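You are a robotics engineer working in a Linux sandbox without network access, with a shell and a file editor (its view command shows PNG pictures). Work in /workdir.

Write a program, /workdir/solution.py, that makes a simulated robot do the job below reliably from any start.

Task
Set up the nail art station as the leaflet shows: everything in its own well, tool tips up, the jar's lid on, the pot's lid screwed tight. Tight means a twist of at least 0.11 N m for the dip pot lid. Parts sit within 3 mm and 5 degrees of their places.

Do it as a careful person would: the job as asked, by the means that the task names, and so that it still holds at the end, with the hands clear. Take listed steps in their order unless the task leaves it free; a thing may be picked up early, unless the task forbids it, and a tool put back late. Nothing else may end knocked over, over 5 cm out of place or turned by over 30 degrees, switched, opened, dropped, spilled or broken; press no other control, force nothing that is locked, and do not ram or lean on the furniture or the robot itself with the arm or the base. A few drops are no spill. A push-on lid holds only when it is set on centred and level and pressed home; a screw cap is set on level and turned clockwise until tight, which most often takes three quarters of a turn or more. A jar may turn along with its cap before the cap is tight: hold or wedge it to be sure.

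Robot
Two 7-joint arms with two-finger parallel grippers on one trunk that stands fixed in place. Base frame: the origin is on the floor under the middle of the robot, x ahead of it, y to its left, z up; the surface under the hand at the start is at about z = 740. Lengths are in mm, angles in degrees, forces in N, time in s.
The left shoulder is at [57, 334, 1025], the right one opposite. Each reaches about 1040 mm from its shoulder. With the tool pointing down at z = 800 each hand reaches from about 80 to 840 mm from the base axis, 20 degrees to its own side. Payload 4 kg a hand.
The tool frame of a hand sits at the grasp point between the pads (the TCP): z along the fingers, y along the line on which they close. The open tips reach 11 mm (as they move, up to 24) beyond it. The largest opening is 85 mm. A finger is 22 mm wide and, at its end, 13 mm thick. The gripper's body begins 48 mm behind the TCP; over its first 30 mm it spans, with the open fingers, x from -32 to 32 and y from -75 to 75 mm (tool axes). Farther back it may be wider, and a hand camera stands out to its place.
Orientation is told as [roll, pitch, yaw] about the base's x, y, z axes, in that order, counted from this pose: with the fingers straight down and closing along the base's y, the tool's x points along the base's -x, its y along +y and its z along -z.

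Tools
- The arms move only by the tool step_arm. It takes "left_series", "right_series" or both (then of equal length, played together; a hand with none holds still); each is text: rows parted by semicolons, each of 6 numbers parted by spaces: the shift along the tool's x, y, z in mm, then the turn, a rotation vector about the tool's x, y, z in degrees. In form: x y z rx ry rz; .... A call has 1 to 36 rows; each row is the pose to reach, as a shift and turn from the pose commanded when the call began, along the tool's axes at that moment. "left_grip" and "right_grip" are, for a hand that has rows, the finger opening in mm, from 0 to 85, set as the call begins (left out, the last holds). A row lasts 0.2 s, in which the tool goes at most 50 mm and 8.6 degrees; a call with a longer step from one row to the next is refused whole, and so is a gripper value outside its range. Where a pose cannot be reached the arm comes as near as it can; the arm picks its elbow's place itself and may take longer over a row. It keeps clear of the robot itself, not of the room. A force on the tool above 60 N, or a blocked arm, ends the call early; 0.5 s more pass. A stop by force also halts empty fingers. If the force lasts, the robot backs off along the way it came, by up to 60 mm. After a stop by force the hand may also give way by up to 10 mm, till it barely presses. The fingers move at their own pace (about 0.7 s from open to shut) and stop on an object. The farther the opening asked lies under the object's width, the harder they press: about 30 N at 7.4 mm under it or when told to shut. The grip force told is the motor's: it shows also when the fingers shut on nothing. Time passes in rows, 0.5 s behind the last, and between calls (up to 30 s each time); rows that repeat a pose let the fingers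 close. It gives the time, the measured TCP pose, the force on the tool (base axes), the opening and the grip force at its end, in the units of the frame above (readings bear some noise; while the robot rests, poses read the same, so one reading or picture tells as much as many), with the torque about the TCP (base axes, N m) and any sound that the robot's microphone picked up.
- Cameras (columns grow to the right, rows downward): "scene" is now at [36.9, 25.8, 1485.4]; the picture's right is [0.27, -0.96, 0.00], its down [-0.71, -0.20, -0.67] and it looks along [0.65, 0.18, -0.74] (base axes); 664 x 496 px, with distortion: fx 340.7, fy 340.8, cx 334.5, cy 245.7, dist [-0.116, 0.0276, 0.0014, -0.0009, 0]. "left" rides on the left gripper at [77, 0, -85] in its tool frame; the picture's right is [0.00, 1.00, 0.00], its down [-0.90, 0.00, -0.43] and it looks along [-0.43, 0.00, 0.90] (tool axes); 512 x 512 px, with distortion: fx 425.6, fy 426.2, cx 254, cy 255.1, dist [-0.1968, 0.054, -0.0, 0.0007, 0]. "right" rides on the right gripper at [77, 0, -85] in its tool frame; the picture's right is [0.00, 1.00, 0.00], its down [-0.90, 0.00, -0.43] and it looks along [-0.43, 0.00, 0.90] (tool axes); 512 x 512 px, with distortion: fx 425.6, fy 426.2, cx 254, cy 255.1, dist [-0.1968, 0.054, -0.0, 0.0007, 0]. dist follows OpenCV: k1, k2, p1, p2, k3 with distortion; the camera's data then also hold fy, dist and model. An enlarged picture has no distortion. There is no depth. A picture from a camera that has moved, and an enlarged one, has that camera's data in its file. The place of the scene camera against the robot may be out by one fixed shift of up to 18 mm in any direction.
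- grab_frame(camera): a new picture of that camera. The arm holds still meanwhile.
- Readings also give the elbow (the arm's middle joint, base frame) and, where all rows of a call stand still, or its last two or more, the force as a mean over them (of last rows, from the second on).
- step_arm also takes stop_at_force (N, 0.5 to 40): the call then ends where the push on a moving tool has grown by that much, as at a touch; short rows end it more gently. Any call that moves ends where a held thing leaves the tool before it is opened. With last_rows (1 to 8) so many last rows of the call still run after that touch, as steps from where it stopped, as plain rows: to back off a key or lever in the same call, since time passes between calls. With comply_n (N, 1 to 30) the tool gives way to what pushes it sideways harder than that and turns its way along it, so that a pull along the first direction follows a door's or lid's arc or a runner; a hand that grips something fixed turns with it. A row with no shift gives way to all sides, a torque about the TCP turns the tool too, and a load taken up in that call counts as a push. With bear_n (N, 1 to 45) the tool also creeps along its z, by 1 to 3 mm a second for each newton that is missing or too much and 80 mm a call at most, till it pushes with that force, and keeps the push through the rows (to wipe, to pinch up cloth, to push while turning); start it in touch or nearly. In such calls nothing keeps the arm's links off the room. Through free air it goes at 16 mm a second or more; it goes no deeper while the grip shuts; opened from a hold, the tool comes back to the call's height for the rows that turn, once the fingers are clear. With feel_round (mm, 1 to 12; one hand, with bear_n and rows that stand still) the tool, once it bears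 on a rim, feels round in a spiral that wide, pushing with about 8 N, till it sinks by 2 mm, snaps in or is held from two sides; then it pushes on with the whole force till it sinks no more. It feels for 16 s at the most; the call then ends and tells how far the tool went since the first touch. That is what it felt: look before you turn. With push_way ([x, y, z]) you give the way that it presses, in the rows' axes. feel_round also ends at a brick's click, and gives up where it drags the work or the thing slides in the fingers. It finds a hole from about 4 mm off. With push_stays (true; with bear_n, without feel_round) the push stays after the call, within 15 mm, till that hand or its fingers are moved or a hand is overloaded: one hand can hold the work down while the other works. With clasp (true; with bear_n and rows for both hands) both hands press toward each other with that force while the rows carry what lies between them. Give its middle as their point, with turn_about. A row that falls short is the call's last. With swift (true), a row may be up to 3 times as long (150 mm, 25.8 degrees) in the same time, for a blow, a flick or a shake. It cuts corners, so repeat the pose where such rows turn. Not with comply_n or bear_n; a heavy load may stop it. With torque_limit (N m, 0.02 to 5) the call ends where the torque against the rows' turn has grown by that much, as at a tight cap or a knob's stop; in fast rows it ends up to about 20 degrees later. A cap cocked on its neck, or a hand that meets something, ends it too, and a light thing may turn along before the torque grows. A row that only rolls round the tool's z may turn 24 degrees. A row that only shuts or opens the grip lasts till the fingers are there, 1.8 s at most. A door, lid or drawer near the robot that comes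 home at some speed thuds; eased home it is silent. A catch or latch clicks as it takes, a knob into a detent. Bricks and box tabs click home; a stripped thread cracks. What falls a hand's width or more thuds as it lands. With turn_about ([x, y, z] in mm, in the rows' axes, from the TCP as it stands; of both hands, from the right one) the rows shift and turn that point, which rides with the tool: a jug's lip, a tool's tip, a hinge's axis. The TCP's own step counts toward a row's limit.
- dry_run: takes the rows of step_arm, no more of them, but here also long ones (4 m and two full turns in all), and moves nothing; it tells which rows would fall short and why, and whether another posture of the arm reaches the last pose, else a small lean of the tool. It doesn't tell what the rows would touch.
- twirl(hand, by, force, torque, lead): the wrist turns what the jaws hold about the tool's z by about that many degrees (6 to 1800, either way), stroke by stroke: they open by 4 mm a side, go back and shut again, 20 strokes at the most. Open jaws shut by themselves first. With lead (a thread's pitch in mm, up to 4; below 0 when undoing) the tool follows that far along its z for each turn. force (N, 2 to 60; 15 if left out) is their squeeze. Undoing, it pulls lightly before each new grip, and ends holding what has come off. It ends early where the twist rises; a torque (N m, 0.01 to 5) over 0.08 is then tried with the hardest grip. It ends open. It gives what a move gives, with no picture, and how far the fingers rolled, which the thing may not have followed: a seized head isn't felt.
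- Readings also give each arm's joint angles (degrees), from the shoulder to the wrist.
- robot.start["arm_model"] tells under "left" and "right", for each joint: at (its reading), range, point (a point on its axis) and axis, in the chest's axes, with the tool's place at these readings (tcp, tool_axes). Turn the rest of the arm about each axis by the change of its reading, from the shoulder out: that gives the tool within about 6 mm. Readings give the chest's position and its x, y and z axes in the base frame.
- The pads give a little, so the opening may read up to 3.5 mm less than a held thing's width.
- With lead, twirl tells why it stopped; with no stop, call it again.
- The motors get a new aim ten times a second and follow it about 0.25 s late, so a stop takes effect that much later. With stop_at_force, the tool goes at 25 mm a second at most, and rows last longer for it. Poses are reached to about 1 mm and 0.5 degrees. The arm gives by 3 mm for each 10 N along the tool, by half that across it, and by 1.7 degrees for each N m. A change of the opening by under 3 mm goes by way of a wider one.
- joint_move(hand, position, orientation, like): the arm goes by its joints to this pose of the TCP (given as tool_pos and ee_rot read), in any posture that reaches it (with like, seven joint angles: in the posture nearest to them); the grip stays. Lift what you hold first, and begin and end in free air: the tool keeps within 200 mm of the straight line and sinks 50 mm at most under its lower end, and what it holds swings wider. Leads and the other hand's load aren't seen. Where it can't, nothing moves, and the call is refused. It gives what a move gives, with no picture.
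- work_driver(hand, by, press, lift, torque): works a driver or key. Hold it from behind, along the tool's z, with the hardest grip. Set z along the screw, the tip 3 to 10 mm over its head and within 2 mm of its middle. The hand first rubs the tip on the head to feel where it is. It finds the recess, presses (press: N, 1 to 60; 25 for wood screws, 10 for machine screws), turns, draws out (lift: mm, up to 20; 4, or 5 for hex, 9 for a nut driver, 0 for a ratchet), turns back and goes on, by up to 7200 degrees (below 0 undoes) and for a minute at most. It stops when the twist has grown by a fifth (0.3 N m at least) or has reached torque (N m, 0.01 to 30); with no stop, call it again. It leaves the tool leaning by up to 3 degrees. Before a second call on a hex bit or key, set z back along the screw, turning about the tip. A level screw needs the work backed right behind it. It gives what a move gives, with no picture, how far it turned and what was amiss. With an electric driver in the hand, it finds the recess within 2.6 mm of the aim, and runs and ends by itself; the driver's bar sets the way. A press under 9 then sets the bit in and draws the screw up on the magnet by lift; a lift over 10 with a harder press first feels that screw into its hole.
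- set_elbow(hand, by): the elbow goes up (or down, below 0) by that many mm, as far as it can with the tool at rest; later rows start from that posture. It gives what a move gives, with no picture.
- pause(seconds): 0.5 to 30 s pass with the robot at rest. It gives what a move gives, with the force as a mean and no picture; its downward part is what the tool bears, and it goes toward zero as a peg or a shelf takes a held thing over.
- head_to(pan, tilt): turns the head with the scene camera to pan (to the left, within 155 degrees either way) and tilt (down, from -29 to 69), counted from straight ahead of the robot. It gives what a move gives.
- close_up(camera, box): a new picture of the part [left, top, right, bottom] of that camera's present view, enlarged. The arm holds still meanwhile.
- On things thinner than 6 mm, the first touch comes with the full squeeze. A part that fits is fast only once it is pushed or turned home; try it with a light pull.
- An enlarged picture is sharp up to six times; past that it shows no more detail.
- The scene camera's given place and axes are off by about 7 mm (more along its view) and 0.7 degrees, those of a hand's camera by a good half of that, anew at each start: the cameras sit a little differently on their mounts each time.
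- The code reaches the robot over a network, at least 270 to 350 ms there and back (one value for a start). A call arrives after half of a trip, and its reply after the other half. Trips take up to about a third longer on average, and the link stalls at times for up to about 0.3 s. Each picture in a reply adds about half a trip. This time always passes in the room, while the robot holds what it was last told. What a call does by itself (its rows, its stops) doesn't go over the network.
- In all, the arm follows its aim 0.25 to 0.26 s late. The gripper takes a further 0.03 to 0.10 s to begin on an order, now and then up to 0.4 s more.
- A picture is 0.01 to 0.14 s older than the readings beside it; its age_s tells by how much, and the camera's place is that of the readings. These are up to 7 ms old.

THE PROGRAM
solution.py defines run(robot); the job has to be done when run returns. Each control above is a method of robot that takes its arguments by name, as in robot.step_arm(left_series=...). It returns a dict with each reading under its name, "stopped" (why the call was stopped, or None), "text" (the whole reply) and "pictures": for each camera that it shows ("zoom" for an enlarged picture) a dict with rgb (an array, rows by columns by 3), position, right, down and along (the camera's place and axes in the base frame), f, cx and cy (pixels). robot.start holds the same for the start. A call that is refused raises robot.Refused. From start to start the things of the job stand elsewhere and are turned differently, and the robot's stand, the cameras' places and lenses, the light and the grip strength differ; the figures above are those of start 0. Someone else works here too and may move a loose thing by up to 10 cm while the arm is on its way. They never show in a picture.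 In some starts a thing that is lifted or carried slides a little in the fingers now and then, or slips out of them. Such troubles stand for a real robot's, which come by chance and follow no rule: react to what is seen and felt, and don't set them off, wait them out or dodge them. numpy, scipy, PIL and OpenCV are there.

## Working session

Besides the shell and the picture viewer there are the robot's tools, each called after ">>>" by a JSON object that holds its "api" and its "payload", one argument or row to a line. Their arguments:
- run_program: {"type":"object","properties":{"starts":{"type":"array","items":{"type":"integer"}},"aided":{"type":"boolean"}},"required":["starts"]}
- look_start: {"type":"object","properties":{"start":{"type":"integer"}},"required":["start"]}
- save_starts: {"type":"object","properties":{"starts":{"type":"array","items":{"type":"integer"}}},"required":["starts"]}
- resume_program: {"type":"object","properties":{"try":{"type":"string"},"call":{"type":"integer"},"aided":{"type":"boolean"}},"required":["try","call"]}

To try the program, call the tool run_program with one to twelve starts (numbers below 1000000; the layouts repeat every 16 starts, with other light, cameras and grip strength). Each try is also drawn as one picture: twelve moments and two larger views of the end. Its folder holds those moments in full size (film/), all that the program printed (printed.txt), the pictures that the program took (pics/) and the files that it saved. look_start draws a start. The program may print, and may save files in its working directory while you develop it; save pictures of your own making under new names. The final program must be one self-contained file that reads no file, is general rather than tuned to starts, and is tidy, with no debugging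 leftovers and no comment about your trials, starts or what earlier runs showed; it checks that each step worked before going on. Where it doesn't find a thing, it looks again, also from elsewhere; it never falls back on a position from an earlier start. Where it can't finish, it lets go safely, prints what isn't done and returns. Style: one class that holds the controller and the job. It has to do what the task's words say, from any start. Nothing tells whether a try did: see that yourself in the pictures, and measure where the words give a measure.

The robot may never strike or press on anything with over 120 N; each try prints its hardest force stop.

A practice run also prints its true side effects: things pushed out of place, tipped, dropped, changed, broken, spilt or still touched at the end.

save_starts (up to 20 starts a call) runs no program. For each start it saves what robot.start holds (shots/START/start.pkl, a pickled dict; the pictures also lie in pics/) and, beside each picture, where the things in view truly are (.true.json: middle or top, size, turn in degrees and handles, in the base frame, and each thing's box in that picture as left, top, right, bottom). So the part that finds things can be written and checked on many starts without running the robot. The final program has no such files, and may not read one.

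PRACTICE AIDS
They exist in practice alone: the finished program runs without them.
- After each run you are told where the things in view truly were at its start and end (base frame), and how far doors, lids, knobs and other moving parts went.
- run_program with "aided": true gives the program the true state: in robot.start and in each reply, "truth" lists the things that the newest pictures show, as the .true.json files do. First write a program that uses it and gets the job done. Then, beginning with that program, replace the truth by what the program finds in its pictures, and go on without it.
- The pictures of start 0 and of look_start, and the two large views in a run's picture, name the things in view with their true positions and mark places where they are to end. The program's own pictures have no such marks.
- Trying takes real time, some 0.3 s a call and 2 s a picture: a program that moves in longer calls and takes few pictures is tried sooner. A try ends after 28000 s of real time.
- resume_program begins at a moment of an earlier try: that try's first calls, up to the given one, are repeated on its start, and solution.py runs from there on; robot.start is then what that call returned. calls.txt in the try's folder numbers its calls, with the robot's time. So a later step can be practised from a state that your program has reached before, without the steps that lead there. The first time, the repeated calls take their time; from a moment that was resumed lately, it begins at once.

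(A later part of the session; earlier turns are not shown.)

```bash
cd /workdir/dev; sed -n 1,480p p5_robot.py
```

```text
# ---------------------------------------------------------------------------------- the robot

SEEN = 0.5          # the least score at which a part counts as found
TIGHT = 0.2         # the twist, in N m, to which the pot's lid is screwed; the task asks for 0.11
PITCH = 3.0         # of the pot's thread
SLIDE = 22.0        # how far a carried part may slide in the fingers and still clear everything
TRIES = 8           # for each part


class Setback(Exception):
    """A step did not work out."""


class Station:
    """The controller and the job."""

    def __init__(self, robot):
        self.robot = robot
        self.readings = dict(robot.start)
        chest, arms = np.array(robot.start["chest position"]), robot.start["arm_model"]
        self.shoulders = {hand: chest + arms[hand]["point"][1] for hand in SIDES}
        self.mounts = dict.fromkeys(SIDES, MOUNT)
        self.scene_error = np.eye(4)        # from the head camera's given pose to its real one
        self.desk = DESK
        self.organiser = None
        self.leaflets = []
        self.rest = None                    # the pose of the rest on which the tools lie
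        self.ground = np.zeros((0, 3))      # spots that look like the desk
        self.shelf = np.zeros((0, 3))       # those of them on which a part can safely be set down
        self.models = dict(PARTS)
        self.places = {}        # where each part was last seen
        self.last_seen = {}     # the same for parts that have gone missing
        self.unsearched = {}    # for a missing part: the spots at which no hand has looked for it yet
        self.held = {}          # for a hand that holds a part: its name, its pose in the hand, and the opening
        self.seated = set()     # the parts that have been put in their places
        self.relayed = set()    # the parts that have been set down on their way
        self.snags = []         # a hand's poses for grips that came to nothing
        self.mirages = []       # parts that the head took to be where a hand then did not find them

    # ------------------------------------------------------------------------------ readings

    def call(self, control, **arguments):
        """Works one of the robot's controls, and tells why it stopped early if it did."""
        try:
            reply = getattr(self.robot, control)(**arguments)
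        except self.robot.Refused as refusal:
            raise Setback(f"a move was refused: {refusal}") from refusal
        self.readings.update(reply)
        return reply["stopped"]

    def tool(self, hand):
        pose = shift(*self.readings[f"{hand}_tool_pos"])
        pose[:3, :3] = Rotation.from_euler("xyz", self.readings[f"{hand}_ee_rot"], degrees=True).as_matrix()
        return pose @ DOWN

    def width(self, hand):
        return self.readings[f"{hand}_width"]

    def load(self, hand):
        """The pose of the part that a hand holds."""
        return self.tool(hand) @ self.held[hand][1]

    # ----------------------------------------------------------------------- what stands where

    def parts_but(self, names):
        return [(self.models[name], pose) for name, pose in self.places.items() if name not in names]

    def obstacles(self, *names):
        """Points on all that stands on the desk, but for these parts."""
        things = [(ORGANISER, self.organiser), *((LEAFLET, pose) for pose in self.leaflets)]
        if self.rest is not None and not set(names) & set(TOOLS):
            things.append((REST, self.rest))
        return np.vstack([apply(pose, model.skin) for model, pose in things + self.parts_but(names)])

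    def blockers(self, *names):
        """What may hide a thing from a camera, but for the things named."""
        things = self.parts_but(names)
        things += [(self.models[name], self.load(hand)) for hand, (name, *_) in self.held.items() if name not in names]
        if "organiser" not in names:
            things.append((ORGANISER, self.organiser))
        return [(body, pose, 1.5) for model, pose in things for body in model.solids]

    def target(self, name):
        """Where the leaflet puts a part."""
        if name in LIDS:
            vessel, height = LIDS[name]
            return self.places[vessel] @ shift(z=height)
        x, y, _, depth = WELLS[name]
        return self.organiser @ shift(x, y, TOP - depth)

    def vacant(self, name, pose):
        """Whether a part could be here, given what else is."""
        middle = apply(pose, self.models[name].solids[0].middle)
        for leaflet in self.leaflets:
            x, y, _ = apply(inv(leaflet), middle)
            if abs(x) < 210 and y > 0:
                return False
        if sunk(self.organiser, apply(pose, self.models[name].skin)) > 4:
            return False
        others = self.parts_but([name, LIDS[name][0]] if name in LIDS else [name])
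        return all(gap(model.solids, where, middle[None]) > 3 for model, where in others)

    # -------------------------------------------------------------------------------- moving

    def play(self, hand, poses, grip=None, **options):
        """Moves a hand through these poses, and tells why it stopped early if it did."""
        if grip is not None:
            options[f"{hand}_grip"] = float(np.clip(grip, 0, 85))
        for first in range(0, len(poses), 30):
            back = inv(self.tool(hand))
            if first and norm((back @ poses[first - 1])[:3, 3]) > 15:
                raise Setback("the arm fell short")
            rows = (" ".join(f"{value:.2f}" for value in vector_of(back @ pose)) for pose in poses[first:first + 30])
            stopped = self.call("step_arm", **{f"{hand}_series": ";".join(rows)}, **options)
            if self.slipped(hand):
                raise Setback("it slipped out of the fingers")
            if stopped:
                return stopped
        return None

    def slipped(self, hand):
        return hand in self.held and self.width(hand) < self.held[hand][2] - 4

    def move(self, hand, goal, grip=None, pace=40.0):
        """Moves a hand straight to a pose through free air."""
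        stopped = self.play(hand, line(self.tool(hand), goal, pace), grip)
        if stopped:
            raise Setback(stopped)

    def settle(self, hand, goal, within=0.8):
        """Moves a hand straight to a pose and corrects what it falls short by."""
        for _ in range(4):
            error = vector_of(inv(self.tool(hand)) @ goal)
            if norm(error[:3]) < within and norm(error[3:]) < 0.5 * within + 0.2:
                return
            self.move(hand, goal, pace=20.0)
        if norm((self.tool(hand) - goal)[:3, 3]) > within + 2.5:
            raise Setback("the arm fell short")

    def feel(self, hand, goal, force, pace):
        """Moves a hand straight to a pose until it touches something; tells whether it did."""
        return self.play(hand, line(self.tool(hand), goal, pace), stop_at_force=force) is not None

    def grip(self, hand, width):
        self.play(hand, [self.tool(hand)], grip=width)

    def path(self, hand, goal):
        """Poses on the way to a goal that keep the wrist off its stops, with the fingers down in between if need be."""
        start, shoulder, pace = self.tool(hand), self.shoulders[hand], 20 if hand in self.held else 40
        for first, last in ((start, goal), (drawn_in(shoulder, start), drawn_in(shoulder, goal))):
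            head, tail = [start, *line(start, first, pace)], line(last, goal, pace)
            roll = 180 - SIDES[hand] * self.readings[f"{hand}_joint angles"][6]
            for pose in [*head, *between(first, last, 24), *tail]:
                roll += wrap(posture(shoulder, pose)[2] - roll)
            poses = [*head, *line(first, last, pace, -360 * (roll // 360)), *tail]
            stretch, bend, _ = np.max([posture(shoulder, pose) for pose in poses], axis=0)
            if stretch < 722 and bend < 112:
                break
        return poses

    def route(self, hand, goal, width):
        """Poses that lead a hand over everything to a spot above the goal; a load stays as low as it can."""
        path = self.path(hand, goal)
        groups = [(hand_bodies(width), np.eye(4))]
        if hand in self.held:
            name, inside, _ = self.held[hand]
            groups += [(self.models[name].solids, shift(z=slide) @ inside) for slide in (0, SLIDE)]
        corners = np.vstack([apply(inside, body.corners) for bodies, inside in groups for body in bodies])
        points = np.zeros((0, 3)) if self.organiser is None else self.obstacles()
        low = (hand in self.held and {*self.places, *self.seated, name} == set(PARTS)
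               and np.ptp([tilt_of(pose) for pose in path]) < 20)

        def clear_height(pose):
            height = self.desk + (2 if low else 90) - (corners @ pose[2, :3]).min()
            if not low or pose is path[0]:
                height = max(height, pose[2, 3])
            while height < self.desk + 400 and any(gap(bodies, shift(z=height - pose[2, 3]) @ pose @ inside, points)
                                                   < 12 for bodies, inside in groups):
                height += 4
            return height

        heights = maximum_filter1d([clear_height(pose) for pose in path], 3)
        heights[-1] = max(heights[-1], goal[2, 3])
        heights = np.minimum(np.maximum.accumulate(heights), np.maximum.accumulate(heights[::-1])[::-1])
        return [shift(z=height - pose[2, 3]) @ pose for pose, height in zip(path, heights)]

    def travel(self, hand, goal, grip=None, within=3.0):
        """Takes a hand to a pose by rising, crossing over, and coming down; with a load it goes slowly."""
        poses = self.route(hand, goal, max(self.width(hand), grip or 0))
        rows = line(self.tool(hand), poses[0], 20)
        for one, other in zip(poses, poses[1:]):
            rows += line(one, other, 22 if hand in self.held else 44)
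        stopped = self.play(hand, rows, grip)
        if stopped:
            raise Setback(stopped)
        self.settle(hand, goal, within)

    def twisted(self, hand):
        swivel, pitch, twist, _, _, bend, _ = self.readings[f"{hand}_joint angles"]
        return abs(swivel) > 80 or pitch < 0 or abs(twist) > 100 or bend < 0

    def park(self, hand):
        """Takes a hand out of the other's way and out of the head's view, and untwists its arm."""
        side = SIDES[hand]
        goal = hand_pose([460, 560 * side, self.desk + 280], 180)
        if norm((self.tool(hand) - goal)[:3, 3]) < 20:
            return
        with suppress(Setback):
            self.travel(hand, goal, within=8.0)
        astray = norm((self.tool(hand) - goal)[:3, 3]) > 20
        if (astray or self.twisted(hand)) and hand not in self.held and self.tool(hand)[2, 3] > self.desk + 220:
            self.call("joint_move", hand=hand, position=goal[:3, 3].tolist(), orientation=[0, 0, 180],
                      like=[15 * side, 25, -20 * side, 85, 10 * side, 75, -20 * side])
        elif astray:
            self.move(hand, shift(z=60) @ self.tool(hand))
            raise Setback("an arm could not get out of the way")

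    def reach_out(self, hand, goal, grip=None):
        self.park(OTHER[hand])
        self.travel(hand, goal, grip)

    # -------------------------------------------------------------------------------- seeing

    def bare_desk(self, camera):
        """The spots on the desk that the organiser does not hide from a camera."""
        if self.organiser is None:
            return self.ground
        return self.ground[~hidden(camera[:3, 3], self.ground, [(ORGANISER.solids[0], self.organiser, 20)])]

    def look(self, hand):
        """A new picture from a hand's camera."""
        picture = self.robot.grab_frame(camera=hand)["pictures"][hand]
        pose = self.tool(hand) @ self.mounts[hand]
        view = make_view(picture, pose, self.bare_desk(pose))
        view.blockers = [(body, self.tool(hand), 1.5) for body in hand_bodies(self.width(hand))[:4]]
        view.blockers += [(body, self.tool(OTHER[hand]), 3.0) for body in hand_bodies(self.width(OTHER[hand]))]
        return view

    def look_closely(self, hand, view, point):
        """An enlarged picture of a point in a hand camera's present view."""
        middle = np.clip(project(view, point), 43, view.size - 44)
        box = np.r_[middle - 43, middle + 43].astype(int).tolist()
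        picture = self.robot.close_up(camera=hand, box=box)["pictures"]["zoom"]
        return make_view(picture, view.pose, self.bare_desk(view.pose))

    def survey(self):
        """Three enlarged pictures of the desk from the head, with the arms out of the way."""
        for hand in SIDES:
            self.park(hand)
        self.call("head_to", pan=3, tilt=55)
        lens, views = self.robot.start["pictures"]["scene"], []
        for column in (-1, 0, 1):
            box = np.array([column - 1, -0.78, column + 1, 0.78]) * 0.45 * lens["f"] + [lens["cx"], lens["cy"]] * 2
            box = np.clip(box, 0, [*lens["rgb"].shape[1::-1]] * 2).astype(int).tolist()
            picture = self.robot.close_up(camera="scene", box=box)["pictures"]["zoom"]
            pose = self.scene_error @ camera_pose(picture)
            views.append(make_view(picture, pose, self.bare_desk(pose)))
        return views

    def find_organiser(self, views):
        """The organiser's pose in the head's pictures."""
        box, blockers, fits = np.array([-150, 150, -80, 80]), self.blockers("organiser"), []
        for rough in stencil(views, "wood", sheet(WORK_AREA, 5, self.desk + TOP), box, box + [-30, 30, -30, 30]):
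            view = min(views, key=lambda view: norm(project(view, rough[:3, 3]) - view.size / 2))
            attitudes = [turn(z=bearing(rough[:, 0]) + yaw) for yaw in (-2, 0, 2, 178, 180, 182)]
            for pose in search(view, ORGANISER, attitudes, grid(24, 3) + rough[:3, 3] - TOP * UP, keep=3):
                fits.append(refine_level([view], ORGANISER, pose, blockers, reach=4, rise=3))
        fit = best_of(fits)
        if fit.score < SEEN:
            raise Setback("the organiser was not found")
        return fit.pose

    def find_leaflets(self, views):
        """Finds the leaflet's pages, which stand behind the organiser and must not be brushed."""
        area = (apply(self.organiser, ORGANISER.corners)[:, 0].max(), 1000, -540, 900)
        poses = stencil(views, "paper", sheet(area, 4, self.desk), (-210, 210, 0, 36), (-240, 240, -24, 36),
                        keep=4, yaws=range(-120, -59, 3))
        self.leaflets = []
        for fit in sorted((refine_level(views, LEAFLET, pose, reach=12) for pose in poses), key=lambda fit: -fit.score):
            if fit.score > 0.4 and all(abs(apply(inv(other), fit.pose[:3, 3])[0]) > 380 for other in self.leaflets):
                self.leaflets.append(fit.pose)

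    def find(self, views, name, area=WORK_AREA):
        """The best fit of a part in this area: a tool on the rest or the desk, anything else upright."""
        model, blockers = self.models[name], self.blockers(name)
        if name in TOOLS:
            fits = [fit for height in ((14, 0) if self.rest is not None else (14,))
                    for fit in find_lying(views, model, area, self.desk + height, blockers)]
            for fit in fits if self.rest is not None else ():
                x, y, z = apply(inv(self.rest) @ fit.pose, model.solids[0].middle)
                fit.score -= 0.1 * ((abs(x) < 45 and abs(y) < 70) != (z > 11))      # it neither floats nor sinks
        else:
            fits = find_upright(views, model, area, self.desk, blockers)
            if name in self.last_seen:
                fits += [fit for fit in find_upright(views, model, area, self.desk + TOP, blockers)
                         if sunk(self.organiser, fit.pose[None, :3, 3]) > -30]
        if name in self.last_seen and (name not in LIDS or LIDS[name][0] in self.places):
            fits.append(refine_level(views, model, self.target(name), blockers))
        fit = best_of(fit for fit in fits if self.vacant(name, fit.pose))
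        return polish(views, model, fit.pose, blockers, reach=2.5) if fit.score > 0.2 else fit

    def find_parts(self, views):
        """Finds the parts that are not yet in place: those of telling colours, and then the pale ones."""
        self.places = {name: pose for name, pose in self.places.items() if name in self.seated}
        telling, pale = ("jar", "pot", "pot lid", "amber", "jade", "cocoa", *TOOLS), ("ivory", "saucer", "jar lid")
        for group in (*zip(telling), pale):
            fits = {name: self.find(views, name) for name in group if name not in self.seated}
            for name, fit in sorted(fits.items(), key=lambda pair: -pair[1].score):
                if fit.score and not self.vacant(name, fit.pose):
                    fit = self.find(views, name)
                if fit.score > SEEN - 0.05 and not any(other == name and norm((pose - fit.pose)[:3, 3]) < 10
                                                       for other, pose in self.mirages):
                    self.places[name] = fit.pose

    def resurvey(self):
        """New pictures from the head; the organiser is followed if they show it elsewhere."""
        views = self.survey()
        fit = refine_level(views, ORGANISER, self.organiser, self.blockers("organiser"))
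        if fit.support < 0.5:
            self.follow(self.find_organiser(views))
        return views

    def seek(self, name):
        """Looks for a part with a hand where it was last seen, then with the head, then with a hand all over."""
        near = self.last_seen.get(name, self.rest if name in TOOLS and self.rest is not None else self.organiser)
        near = apply(near, self.models[name].solids[0].middle)[:2]
        if name in self.last_seen and self.search_round(name, near):
            return
        self.find_parts(self.resurvey())
        spots = sheet(np.array(WORK_AREA) + [140, -90, 170, -100], 200, 0).reshape(-1, 3)[:, :2]
        spots = self.unsearched.setdefault(name, iter([near, *sorted(spots, key=lambda spot: norm(spot - near))]))
        if name not in self.places and not any(self.search_round(name, spot) for spot in islice(spots, 3)):
            raise Setback("it was not found")

    def search_round(self, name, spot):
        """Looks at a spot from three sides for a part in any attitude; tells whether it is there."""
        hand, model, blockers = "left" if spot[1] > 0 else "right", self.models[name], self.blockers(name)
        stations = ((-100, 270, 130), (100, 270, 130), (0, 290, 90), (180, 290, 110), (50, 300, 60), (180, 300, 0))
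        views = list(islice(self.views_round(hand, np.r_[spot, self.desk + 25], stations), 3))
        if len(views) < 2:
            return False
        fit = self.find(views, name, around(spot, 140))
        fit.score += 0.08       # a thing at rest is most often level
        for cloud in patches(views, model, around(spot, 140), self.desk, blockers):
            if fit.score < SEEN + 0.3:
                fits = find_anyhow(views, model, cloud, self.organiser, blockers)
                fit = best_of([fit, *(other for other in fits if self.vacant(name, other.pose))])
        if fit.score < SEEN + 0.08:
            return False
        pose = right_way_up(views, model, fit, blockers).pose
        if tilt_of(pose) < 5:
            pose = polish(views, model, levelled(pose), blockers, reach=3, rise=2).pose
        self.places[name] = pose
        return True

    def views_round(self, hand, point, stations):
        """Pictures of a point from those stations (azimuth, height, distance out) that a hand can reach."""
        for azimuth, height, out in stations:
            pose = self.vantage(hand, point, bearing(point - self.shoulders[hand]) + SIDES[hand] * azimuth, height, out)
            if pose is not None:
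                self.reach_out(hand, pose, grip=85)
                yield self.look(hand)

    def vantage(self, hand, point, azimuth, height, out):
        """A pose from which a hand's camera, so high and so far out to that side, sees the point."""
        eye = point + apply(turn(z=azimuth), [out, 0, height])
        points, options = self.obstacles(), []
        for lean, swing in product((0, 15, 30, -15, -30), (0, -20, 20, -45, 45, -90, 90)):
            pose = hand_pose([0, 0, 0], azimuth + 180 + swing, lean)
            pose = shift(*(eye - apply(pose, MOUNT[:3, 3]))) @ pose
            askew = angle_between(point - eye, (pose @ MOUNT @ turn(x=6))[:3, 2])
            if askew < 20 and gap(hand_bodies(85), pose, points) > 25:
                options.append((strain(self.shoulders[hand], pose) + askew, pose))
        cost, pose = min(options, key=lambda option: option[0], default=(np.inf, None))
        return pose if cost < np.inf else None

    def sight_organiser(self, view, rise=1.0):
        """The organiser's pose in a hand camera's picture, which may have it off in height by rise."""
        blockers = self.blockers("organiser")
        last = shift(z=self.desk - self.organiser[2, 3]) @ self.organiser
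        fits = [refine_level([view], ORGANISER, last, blockers, 4, rise)]
        if fits[0].support < 0.7:
            attitudes = [turn(z=bearing(last[:, 0]) + yaw) for yaw in (-3, 0, 3)]
            guesses = [pose for height in {0, *np.round([-0.1 * rise, 0.1 * rise]) * 8}
                       for pose in search(view, ORGANISER, attitudes, last[:3, 3] + grid(45, 3) + height * UP, keep=2)]
            fits += [refine_level([view], ORGANISER, pose, blockers, 10, rise) for pose in [last, *guesses]]
        fit = surest(fits)
        if fit.support < 0.5:
            raise Setback("the organiser is not where it was")
        return fit.pose

    def calibrate(self, hand):
        """Finds how a camera sits on its hand, from views of the organiser from all round."""
        middle = apply(self.organiser, [0, 0, TOP])
        towards = self.shoulders[hand] - middle
        point, sights = middle + 40 * towards * [1, 1, 0] / norm(towards), []
        stations = ((-110, 250, 120), (-45, 300, 60), (0, 260, 30), (45, 230, 150), (110, 270, 110))
        for view in self.views_round(hand, point, stations):
            with suppress(Setback):
                fit = refine_freely([view], ORGANISER, self.sight_organiser(view, rise=10), reach=3, tilt=2)
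                sights.append((self.tool(hand), inv(view.pose) @ fit.pose))
        if len(sights) < 3:
            raise Setback("the organiser cannot be seen from enough sides")
        guess = shift(*self.organiser[:2, 3], self.desk) @ turn(z=bearing(self.organiser[:, 0]))

        def placed(unknowns):
            return shift(*unknowns[6:9]) @ guess @ turn(z=unknowns[9])

        def errors(unknowns):
            return np.concatenate([vector_of(inv(placed(unknowns)) @ tool @ MOUNT @ step(unknowns[:6]) @ seen)
                                   * [1, 1, 1, 3, 3, 3] for tool, seen in sights])

        spread, unknowns = [6, 6, 8, 0.7, 0.7, 0.7, 50, 50, 0.7, 5], np.zeros(10)
        for scale in (20, 4, 1, 0.4):
            unknowns = solve(errors, 1.0, unknowns, spread, scale)
        if np.sort(abs(errors(unknowns)))[-3] > 2.5:
            raise Setback("the views of the organiser disagree")
        self.mounts[hand], self.organiser = MOUNT @ step(unknowns[:6]), placed(unknowns)

    def get_ready(self):
        """Calibrates the cameras on the organiser, and finds what stands on the desk."""
        views = self.survey()
        seen = self.organiser = self.find_organiser(views)
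        self.ground = desk_spots(views, self.desk)
        self.find_leaflets(views)
        heights = []
        for hand in SIDES:
            self.calibrate(hand)
            heights.append(self.organiser[2, 3])
        self.desk = self.organiser[2, 3] = np.mean(heights)
        error = self.organiser @ inv(refine_freely(views, ORGANISER, seen, tilt=0.3).pose)
        self.scene_error = error @ self.scene_error
        for view in views:
            view.pose = error @ view.pose
        self.find_leaflets(views)
        self.find_parts(views)
        tools = [self.places[name] for name in TOOLS if name in self.places]
        if tools:
            x, y, _ = np.mean([apply(pose, [0, 0, 55]) for pose in tools], axis=0)
            self.rest = shift(x, y, self.desk) @ turn(z=bearing(tools[0][:, 2]))
        self.ground = desk_spots(views, self.desk)
        points = self.obstacles()
        sides = ConvexHull(points[points[:, 2] < self.desk + 6, :2]).equations      # between these is desk
        self.shelf = self.ground[(self.ground[:, :2] @ sides[:, :2].T + sides[:, 2]).max(1) < -20]

    def lose(self, name, pose):
        self.places.pop(name, None)
        self.seated.discard(name)
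        self.unsearched.pop(name, None)
        self.last_seen[name] = pose

    def sight(self, view, name):
        """Finds a part in a hand camera's picture, where it last was or near by; tells how far off."""
        model, last, blockers = self.models[name], self.places[name], self.blockers(name)
        if name not in TOOLS:
            fit = polish([view], model, last, blockers)
        elif tilt_of(last) < 10 and self.in_place([view], name):
            return norm((self.places[name] - last)[:3, 3])
        else:
            fit = best_of(polish([view], model, pose, blockers, rise=0.5) for pose in (last, end_over_end(model, last)))
        fit.score = max(fit.score, fit.support - 0.2)       # from straight above, a part shows little of its colour
        for reach in (20, 140):
            if fit.score < SEEN + 0.15:
                area = around(apply(last, model.solids[0].middle), reach + 60 * (name in TOOLS))
                fit = best_of([fit, self.find([view], name, area)])
        if fit.score < SEEN:
            self.lose(name, last)
            self.mirages.append((name, last))
            raise Setback("it is not where it was")
        if name not in TOOLS:       # its outline does not tell which way it faces
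            by = bearing((inv(fit.pose) @ last)[:, 0])
            fit.pose = fit.pose @ turn(z=by - wrap(by, 90) * model.square)
        self.places[name] = fit.pose
        return norm((fit.pose - last)[:3, 3])

    def sight_neighbours(self, view, name):
        """Brings the places of the loose parts round a part up to date."""
        for other, pose in list(self.places.items()):
            if other == name or other in self.seated or norm((pose - self.places[name])[:2, 3]) > 200:
                continue
```

```bash
cd /workdir/dev; cat p1_model.py p2_parts.py; cat t43.py; cat v.py
```

```text
"""Sets up the nail art station as its leaflet shows.

The head's camera finds the organiser and the parts by fitting their outlines, and the hands' cameras
are calibrated on the organiser.  Each part is looked at again before it is gripped and over its place,
is lowered by feel, and is checked once it is let go.  Tools pass from hand to hand to get their tips up.
After a setback the hands are freed and the part is looked for anew.

Lengths are in mm and angles in degrees.  A pose is a 4 x 4 matrix; a part's own frame has its
origin in the middle of its underside and z along its axis.
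"""
from contextlib import suppress
from functools import lru_cache
from itertools import islice, product
from types import SimpleNamespace

import cv2
import numpy as np
from scipy.ndimage import maximum_filter1d
from scipy.spatial import ConvexHull, cKDTree
from scipy.spatial.transform import Rotation

# ---------------------------------------------------------------------------------- geometry

UP = np.array([0.0, 0.0, 1.0])
inv = np.linalg.inv
norm = np.linalg.norm


def shift(x=0.0, y=0.0, z=0.0):
    pose = np.eye(4)
    pose[:3, 3] = x, y, z
    return pose


def turn(x=0.0, y=0.0, z=0.0):
    """The turn by a rotation vector."""
    pose = np.eye(4)
    pose[:3, :3] = Rotation.from_rotvec([x, y, z], degrees=True).as_matrix()
    return pose


def step(vector):
    """The pose for a shift and a rotation vector."""
    return shift(*vector[:3]) @ turn(*vector[3:])


def vector_of(pose):
    return np.r_[pose[:3, 3], Rotation.from_matrix(pose[:3, :3]).as_rotvec(degrees=True)]


def apply(pose, points):
    return np.asarray(points, float) @ pose[:3, :3].T + pose[:3, 3]


def wrap(angle, period=360.0):
    return (angle + period / 2) % period - period / 2


def bearing(way):
    return np.degrees(np.arctan2(way[1], way[0]))


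def angle_between(a, b):
    return np.degrees(np.arctan2(norm(np.cross(a, b)), np.dot(a, b)))


def tilt_of(pose):
    return angle_between(pose[:3, 2], UP)


def levelled(pose):
    """The nearest pose that is upright, upside down or on its side."""
    axis = pose[:3, 2]
    wanted = axis * ([0, 0, 1] if abs(axis[2]) > 0.7 else [1, 1, 0])
    return pose @ turn(*np.degrees(np.cross(axis, wanted / norm(wanted)) @ pose[:3, :3]))


def ramp(value, zero, one):
    return np.clip((value - zero) / (one - zero), 0.0, 1.0)


def grid(reach, pitch):
    """Level offsets within a circle."""
    line = np.arange(-(reach // pitch), reach // pitch + 1) * pitch
    spots = np.stack(np.meshgrid(line, line, [0.0]), -1).reshape(-1, 3)
    return spots[norm(spots, axis=1) <= reach + 1e-6]


# ------------------------------------------------------------------------------------ shapes


def ring(z, size, power=2.0, centre=(0.0, 0.0)):
    """A level circle; with a higher power, a square with rounded corners."""
    angle = np.linspace(0, 2 * np.pi, 40, endpoint=False)
    cos, sin = np.cos(angle), np.sin(angle)
    radius = size / (abs(cos) ** power + abs(sin) ** power) ** (1 / power)
    return np.c_[centre[0] + radius * cos, centre[1] + radius * sin, 0 * angle + z]


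def oval(z, half_x, half_y):
    return ring(z, 1.0) * [half_x, half_y, 1]


def rectangle(z, half_x, half_y, centre=(0.0, 0.0)):
    signs = np.array([[1, 1], [-1, 1], [-1, -1], [1, -1]])
    return np.c_[signs * [half_x, half_y] + centre, [z] * 4]


def solid(colour, *loops):
    """The convex body round these loops of points."""
    corners = np.vstack(loops).astype(float)
    hull = ConvexHull(corners)
    middle = (corners.min(0) + corners.max(0)) / 2
    return SimpleNamespace(colour=colour, corners=corners, faces=corners[hull.simplices], middle=middle,
                           planes=np.unique(hull.equations.round(4), axis=0),
                           reach=norm(corners - middle, axis=1).max())


def lathe(colour, *profile):
    return solid(colour, *(ring(*section) for section in profile))


def skin(body):
    """Points spread over a body's surface."""
    pitch = np.clip(body.reach / 8, 6, 12)
    count = int(2 * body.reach / pitch) + 1
    shares = np.array([(a, b, count - a - b) for a in range(count + 1) for b in range(count + 1 - a)])
    points = np.vstack([body.corners, *(shares / count @ body.faces)])
    return points[np.unique(np.round(points / pitch), axis=0, return_index=True)[1]]


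def part(solids, rims=(), square=False, mouth=None, **facts):
    """A part: its convex bodies, the one of its telling colour first, and its sharp edges.

    The mouth is one more edge, the inner one of a hollow end.
    """
    corners = np.vstack([body.corners for body in solids])
    rims = rims if mouth is None else [*rims, mouth]
    return SimpleNamespace(solids=solids, rims=rims, corners=corners, height=corners[:, 2].max(),
                           radius=norm(corners[:, :2], axis=1).max(), square=square, mouth=mouth,
                           skin=np.vstack([skin(body) for body in solids]), **facts)


def gap(bodies, pose, points):
    """The least distance, or somewhat less, from these points to the bodies at this pose."""
    local, least = apply(inv(pose), points), 50.0
    for body in bodies:
        near = local[(abs(local - body.middle) < body.reach + least).all(1)]
        if len(near):
            least = min(least, (near @ body.planes[:, :3].T + body.planes[:, 3]).max(1).min())
    return least


# ------------------------------------------------------------------------------- the station

DESK = 740.0        # the desk's height until it has been measured
WORK_AREA = (230, 920, -540, 680)
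TOP = 34.0          # the organiser's height
WELLS = {           # middle, half size and depth of each well in the organiser's frame
    "jar": (-32.3, 40.4, 27.2, 20), "pot": (-110.0, 40.4, 26.3, 22),
    "saucer": (107.3, -39.8, 29.2, 7), "cocoa": (39.6, -41.6, 16.2, 18),
    "jade": (-12.4, -41.5, 16.3, 18), "ivory": (-64.4, -41.5, 16.3, 18),
    "amber": (-118.0, -41.5, 18.7, 18), "flat brush": (119.6, 45.2, 4.9, 27.5),
    "striping brush": (79.6, 45.2, 4.9, 27.5), "marbling tool": (39.6, 45.2, 4.9, 27.5),
}
ORGANISER = part(
    [solid("wood", rectangle(0, 150, 80), rectangle(TOP, 150, 80))],
    [rectangle(TOP, size, size, (x, y)) if name in ("pot", "jade", "ivory") else ring(TOP, size, 2, (x, y))
     for name, (x, y, size, _) in WELLS.items()], square=True)
LEAFLET = part([solid("paper", rectangle(0, 210, 1.5), rectangle(265, 210, 1.5, (0, 135)))], square=True)
REST = part([solid(None, rectangle(0, 36, 56), rectangle(18, 36, 56))])


def sunk(organiser, points):
    """How deep the deepest of these points lies in the desk or the organiser, with some leeway at edges."""
    x, y, z = np.moveaxis(apply(inv(organiser), points), -1, 0)
    surface = TOP * ((abs(x) < 147) & (abs(y) < 77))
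    for a, b, size, depth in WELLS.values():
        surface = surface - depth * (np.maximum(abs(x - a), abs(y - b)) < size + 3)
    return (surface - z).max(-1)


def bottle(colour, cap, size, power):
    body = lathe(colour, (4, size, power), (27.5, size, power), (33, size - 1.4, power), (36.4, 11.5))
    return part([body, lathe(cap, (36.4, 10.85), (73, 9.7), (76, 9))], [ring(76, 9)], square=power > 2,
                tips=43, width=21, period=90 if power > 2 else None, holds=((17, 2 * size), (50, 21), (66, 20)))


def tool(colour, length, period=None):
    head = [lathe("steel", (100, 3.9), (105, 3.8), (118, 2.3)), lathe(None, (118, 1.5), (length, 1))]
    return part([lathe(colour, (0, 2.8), (2, 3.9), (100, 3.9)), *head],
                tips=77, width=8, period=period, holds=((48, 8), (12, 8), (30, 8), (66, 8), (88, 8)))


# tips: how far above its underside a part is gripped, and width: how wide it is there.
# holds: such heights and widths for a grip from the side or from below; the first is its waist.
# period: the turn after which it looks the same in the leaflet (None: any turn).
PARTS = {
    "jar": part([lathe("purple", (0, 25.3), (1.2, 26), (58, 26))], [ring(58, 26)], mouth=ring(58, 23.1),
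                tips=34, width=52, period=None, holds=((14, 52), (29, 52), (44, 52))),
    "pot": part([lathe("teal", (0, 24.1, 5), (1.6, 25, 5), (50.5, 25, 5), (54.4, 22.4, 5)),
                 lathe("teal", (54.4, 19.4), (64, 19.4))], [ring(64, 19.4), ring(63.5, 17.5)],
                square=True, tips=32, width=50, period=180, holds=((14, 50), (28, 50), (42, 50))),
    "jar lid": part([lathe("beech", (7.4, 27), (12.7, 27)), lathe("beech", (12.7, 6.7), (28.5, 8), (30, 5.7)),
                     lathe(None, (0, 22), (7.4, 22.8))],
                    [ring(12.7, 27)], tips=16.5, width=16, period=None, holds=((10, 54), (22, 16))),
    "pot lid": part([lathe("pink", (0, 23.8), (12.3, 23.8), (14, 22.7))], [ring(14, 22.7)],
                    mouth=ring(0, 21), tips=3.5, width=47, period=None, holds=((6, 47),)),
    "saucer": part([lathe("cream", (2, 28.3), (18, 28.3))], [ring(18, 28.3)], mouth=ring(18, 24.9),
                   tips=11, width=56, period=360, holds=((9, 56),)),
    "cocoa": bottle("brown", "white", 15, 2),
    "jade": bottle("green", "white", 15, 4.1),
    "ivory": bottle("cream", "black", 15, 4.1),
    "amber": bottle("orange", "black", 17.5, 2),
    "flat brush": tool("yellow", 131, 180),
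    "striping brush": tool("blue", 140),
    "marbling tool": tool("red", 134),
}
LABELS = [np.array([(-15, y, 26), (15, y, 26), (15, y, 48.5), (-15, y, 48.5)]) for y in (-25, 25)]
CLOSED_POT = part([PARTS["pot"].solids[0], lathe("pink", (55, 23.8), (67.3, 23.8), (69, 22.7))],
                  [ring(69, 22.7), *LABELS], square=True, tips=32, width=50, period=180, holds=((14, 50),))
BRISTLES = part([solid("brown", ring(117, 2.15), oval(123, 3.65, 1.35), oval(131, 3.85, 0.7))], [oval(131, 3.85, 0.7)])
TOOLS = ("flat brush", "striping brush", "marbling tool")
SQUARE_BOTTLES = ("jade", "ivory")
LIDS = {"jar lid": ("jar", 51.0), "pot lid": ("pot", 55.0)}     # what each closes, and at which height

exec(open('v.py').read())
run='024_start199'; S=snaps(run); st,vs=restore(run,S[0])
T=true_poses(json.load(open('/workdir/shots/7/pics/000_scene.true.json'))) if 0 else None
org=shift(439,12,740)@turn(z=-92)
pts=apply(org,[(x,y,TOP) for x in (-140,-70,0,70,140) for y in (0,)])
for v in vs:
    px=project(v,pts); ok=in_picture(v,px)
    print('level %.0f'%v.level,'gain',(sample(cv2.cvtColor(v.hsv,cv2.COLOR_HSV2RGB),px[ok])/sample(v.rgb,px[ok])).mean(0).round(2)); print(np.c_[sample(v.rgb,px[ok]),sample(v.hsv,px[ok])].round(2))
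box=np.array([-150,150,-80,80])
for rough in stencil(vs,"wood",sheet(WORK_AREA,5,st.desk+TOP),box,box+[-30,30,-30,30]):
    view=min(vs,key=lambda view:norm(project(view,rough[:3,3])-view.size/2))
    att=[turn(z=bearing(rough[:,0])+y) for y in (-2,0,2,178,180,182)]
    print('rough',f_(rough))
    for pose in search(view,ORGANISER,att,grid(24,3)+rough[:3,3]-TOP*UP,keep=3):
        f=refine_level([view],ORGANISER,pose,[],reach=4,rise=3); print('  ',f_(f.pose),round(f.score,2),round(f.support,2))
import pickle,time,json,sys
for f in ('p1_model','p2_parts','p3_vision','p4_hand','p5_robot'):
    exec(compile(open('/workdir/dev/%s.py'%f).read(),'/workdir/dev/%s.py'%f,'exec'))
NAMES={'wipes jar':'jar','dip pot':'pot','wipes jar lid':'jar lid','dip pot lid':'pot lid','mixing saucer':'saucer','cocoa polish bottle':'cocoa','jade polish bottle':'jade','ivory polish bottle':'ivory','amber polish bottle':'amber','flat brush':'flat brush','striping brush':'striping brush','marbling tool':'marbling tool','desk organiser':'organiser'}
def true_poses(truth):
    out={}
    for t in truth:
        n=NAMES.get(t['name'])
        if n is None: continue
        h=t['size'][2]
        if t['tilt']>80 and n in PARTS and n in TOOLS:
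            out[n]=shift(*t['centre'])@turn(z=t['yaw']+90)@turn(y=90)@shift(z=-h/2)
        else: out[n]=shift(*t['centre'])@turn(z=t['yaw'])@shift(z=-h/2)
    return out
def draw(img,view,model,pose,col=(0,255,0),blockers=()):
    e=outline(view,model,pose,blockers)
    for p in project(view,apply(pose,e.points)):
        if 0<=p[0]<img.shape[1] and 0<=p[1]<img.shape[0]: img[int(round(min(p[1],img.shape[0]-1))),int(round(min(p[0],img.shape[1]-1)))]=col
def model_of(n): return ORGANISER if n=='organiser' else PARTS[n]
def mock(s):
    return Station(SimpleNamespace(Refused=KeyError,start=pickle.load(open(f'/workdir/shots/{s%16}/start.pkl','rb'))))
def f_(v):
    return str(np.round(v[:3,3],1).tolist())+'@%.1f'%bearing(v[:,0] if v[2,2]>.7 else v[:,2])

from PIL import Image
import glob
def load_pic(path):
    j=json.load(open(path[:-4]+'.json')); j['rgb']=np.array(Image.open(path).convert('RGB')); return j
def snaps(run):
    all_=pickle.load(open(f'/workdir/runs/{run}/snaps.pkl','rb'))
    files=sorted((f for f in glob.glob(f'/workdir/runs/{run}/pics/*.png') if not f.split('/')[-1].startswith('000')),key=lambda f:int(f.split('/')[-1].split('_')[0]))
    k=len(files)-sum(len(s['views']) for s in all_)
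    for s in all_:
        for v in s['views']: v['path']=files[k]; k+=1
    return all_
def restore(run,snap):
    st=mock(int(run.split('start')[1])); vars(st).update(pickle.loads(snap['state']))
    n=snap['n']; k=len(snap['views']); views=[]
    for i,v in enumerate(snap['views']):
        p=v['path']
        view=make_view(load_pic(p),v['pose'],st.bare_desk(v['pose'])); view.blockers=[(solid(None,c),q,m) for c,q,m in v['blockers']]; view.path=p; views.append(view)
    return st,views
```

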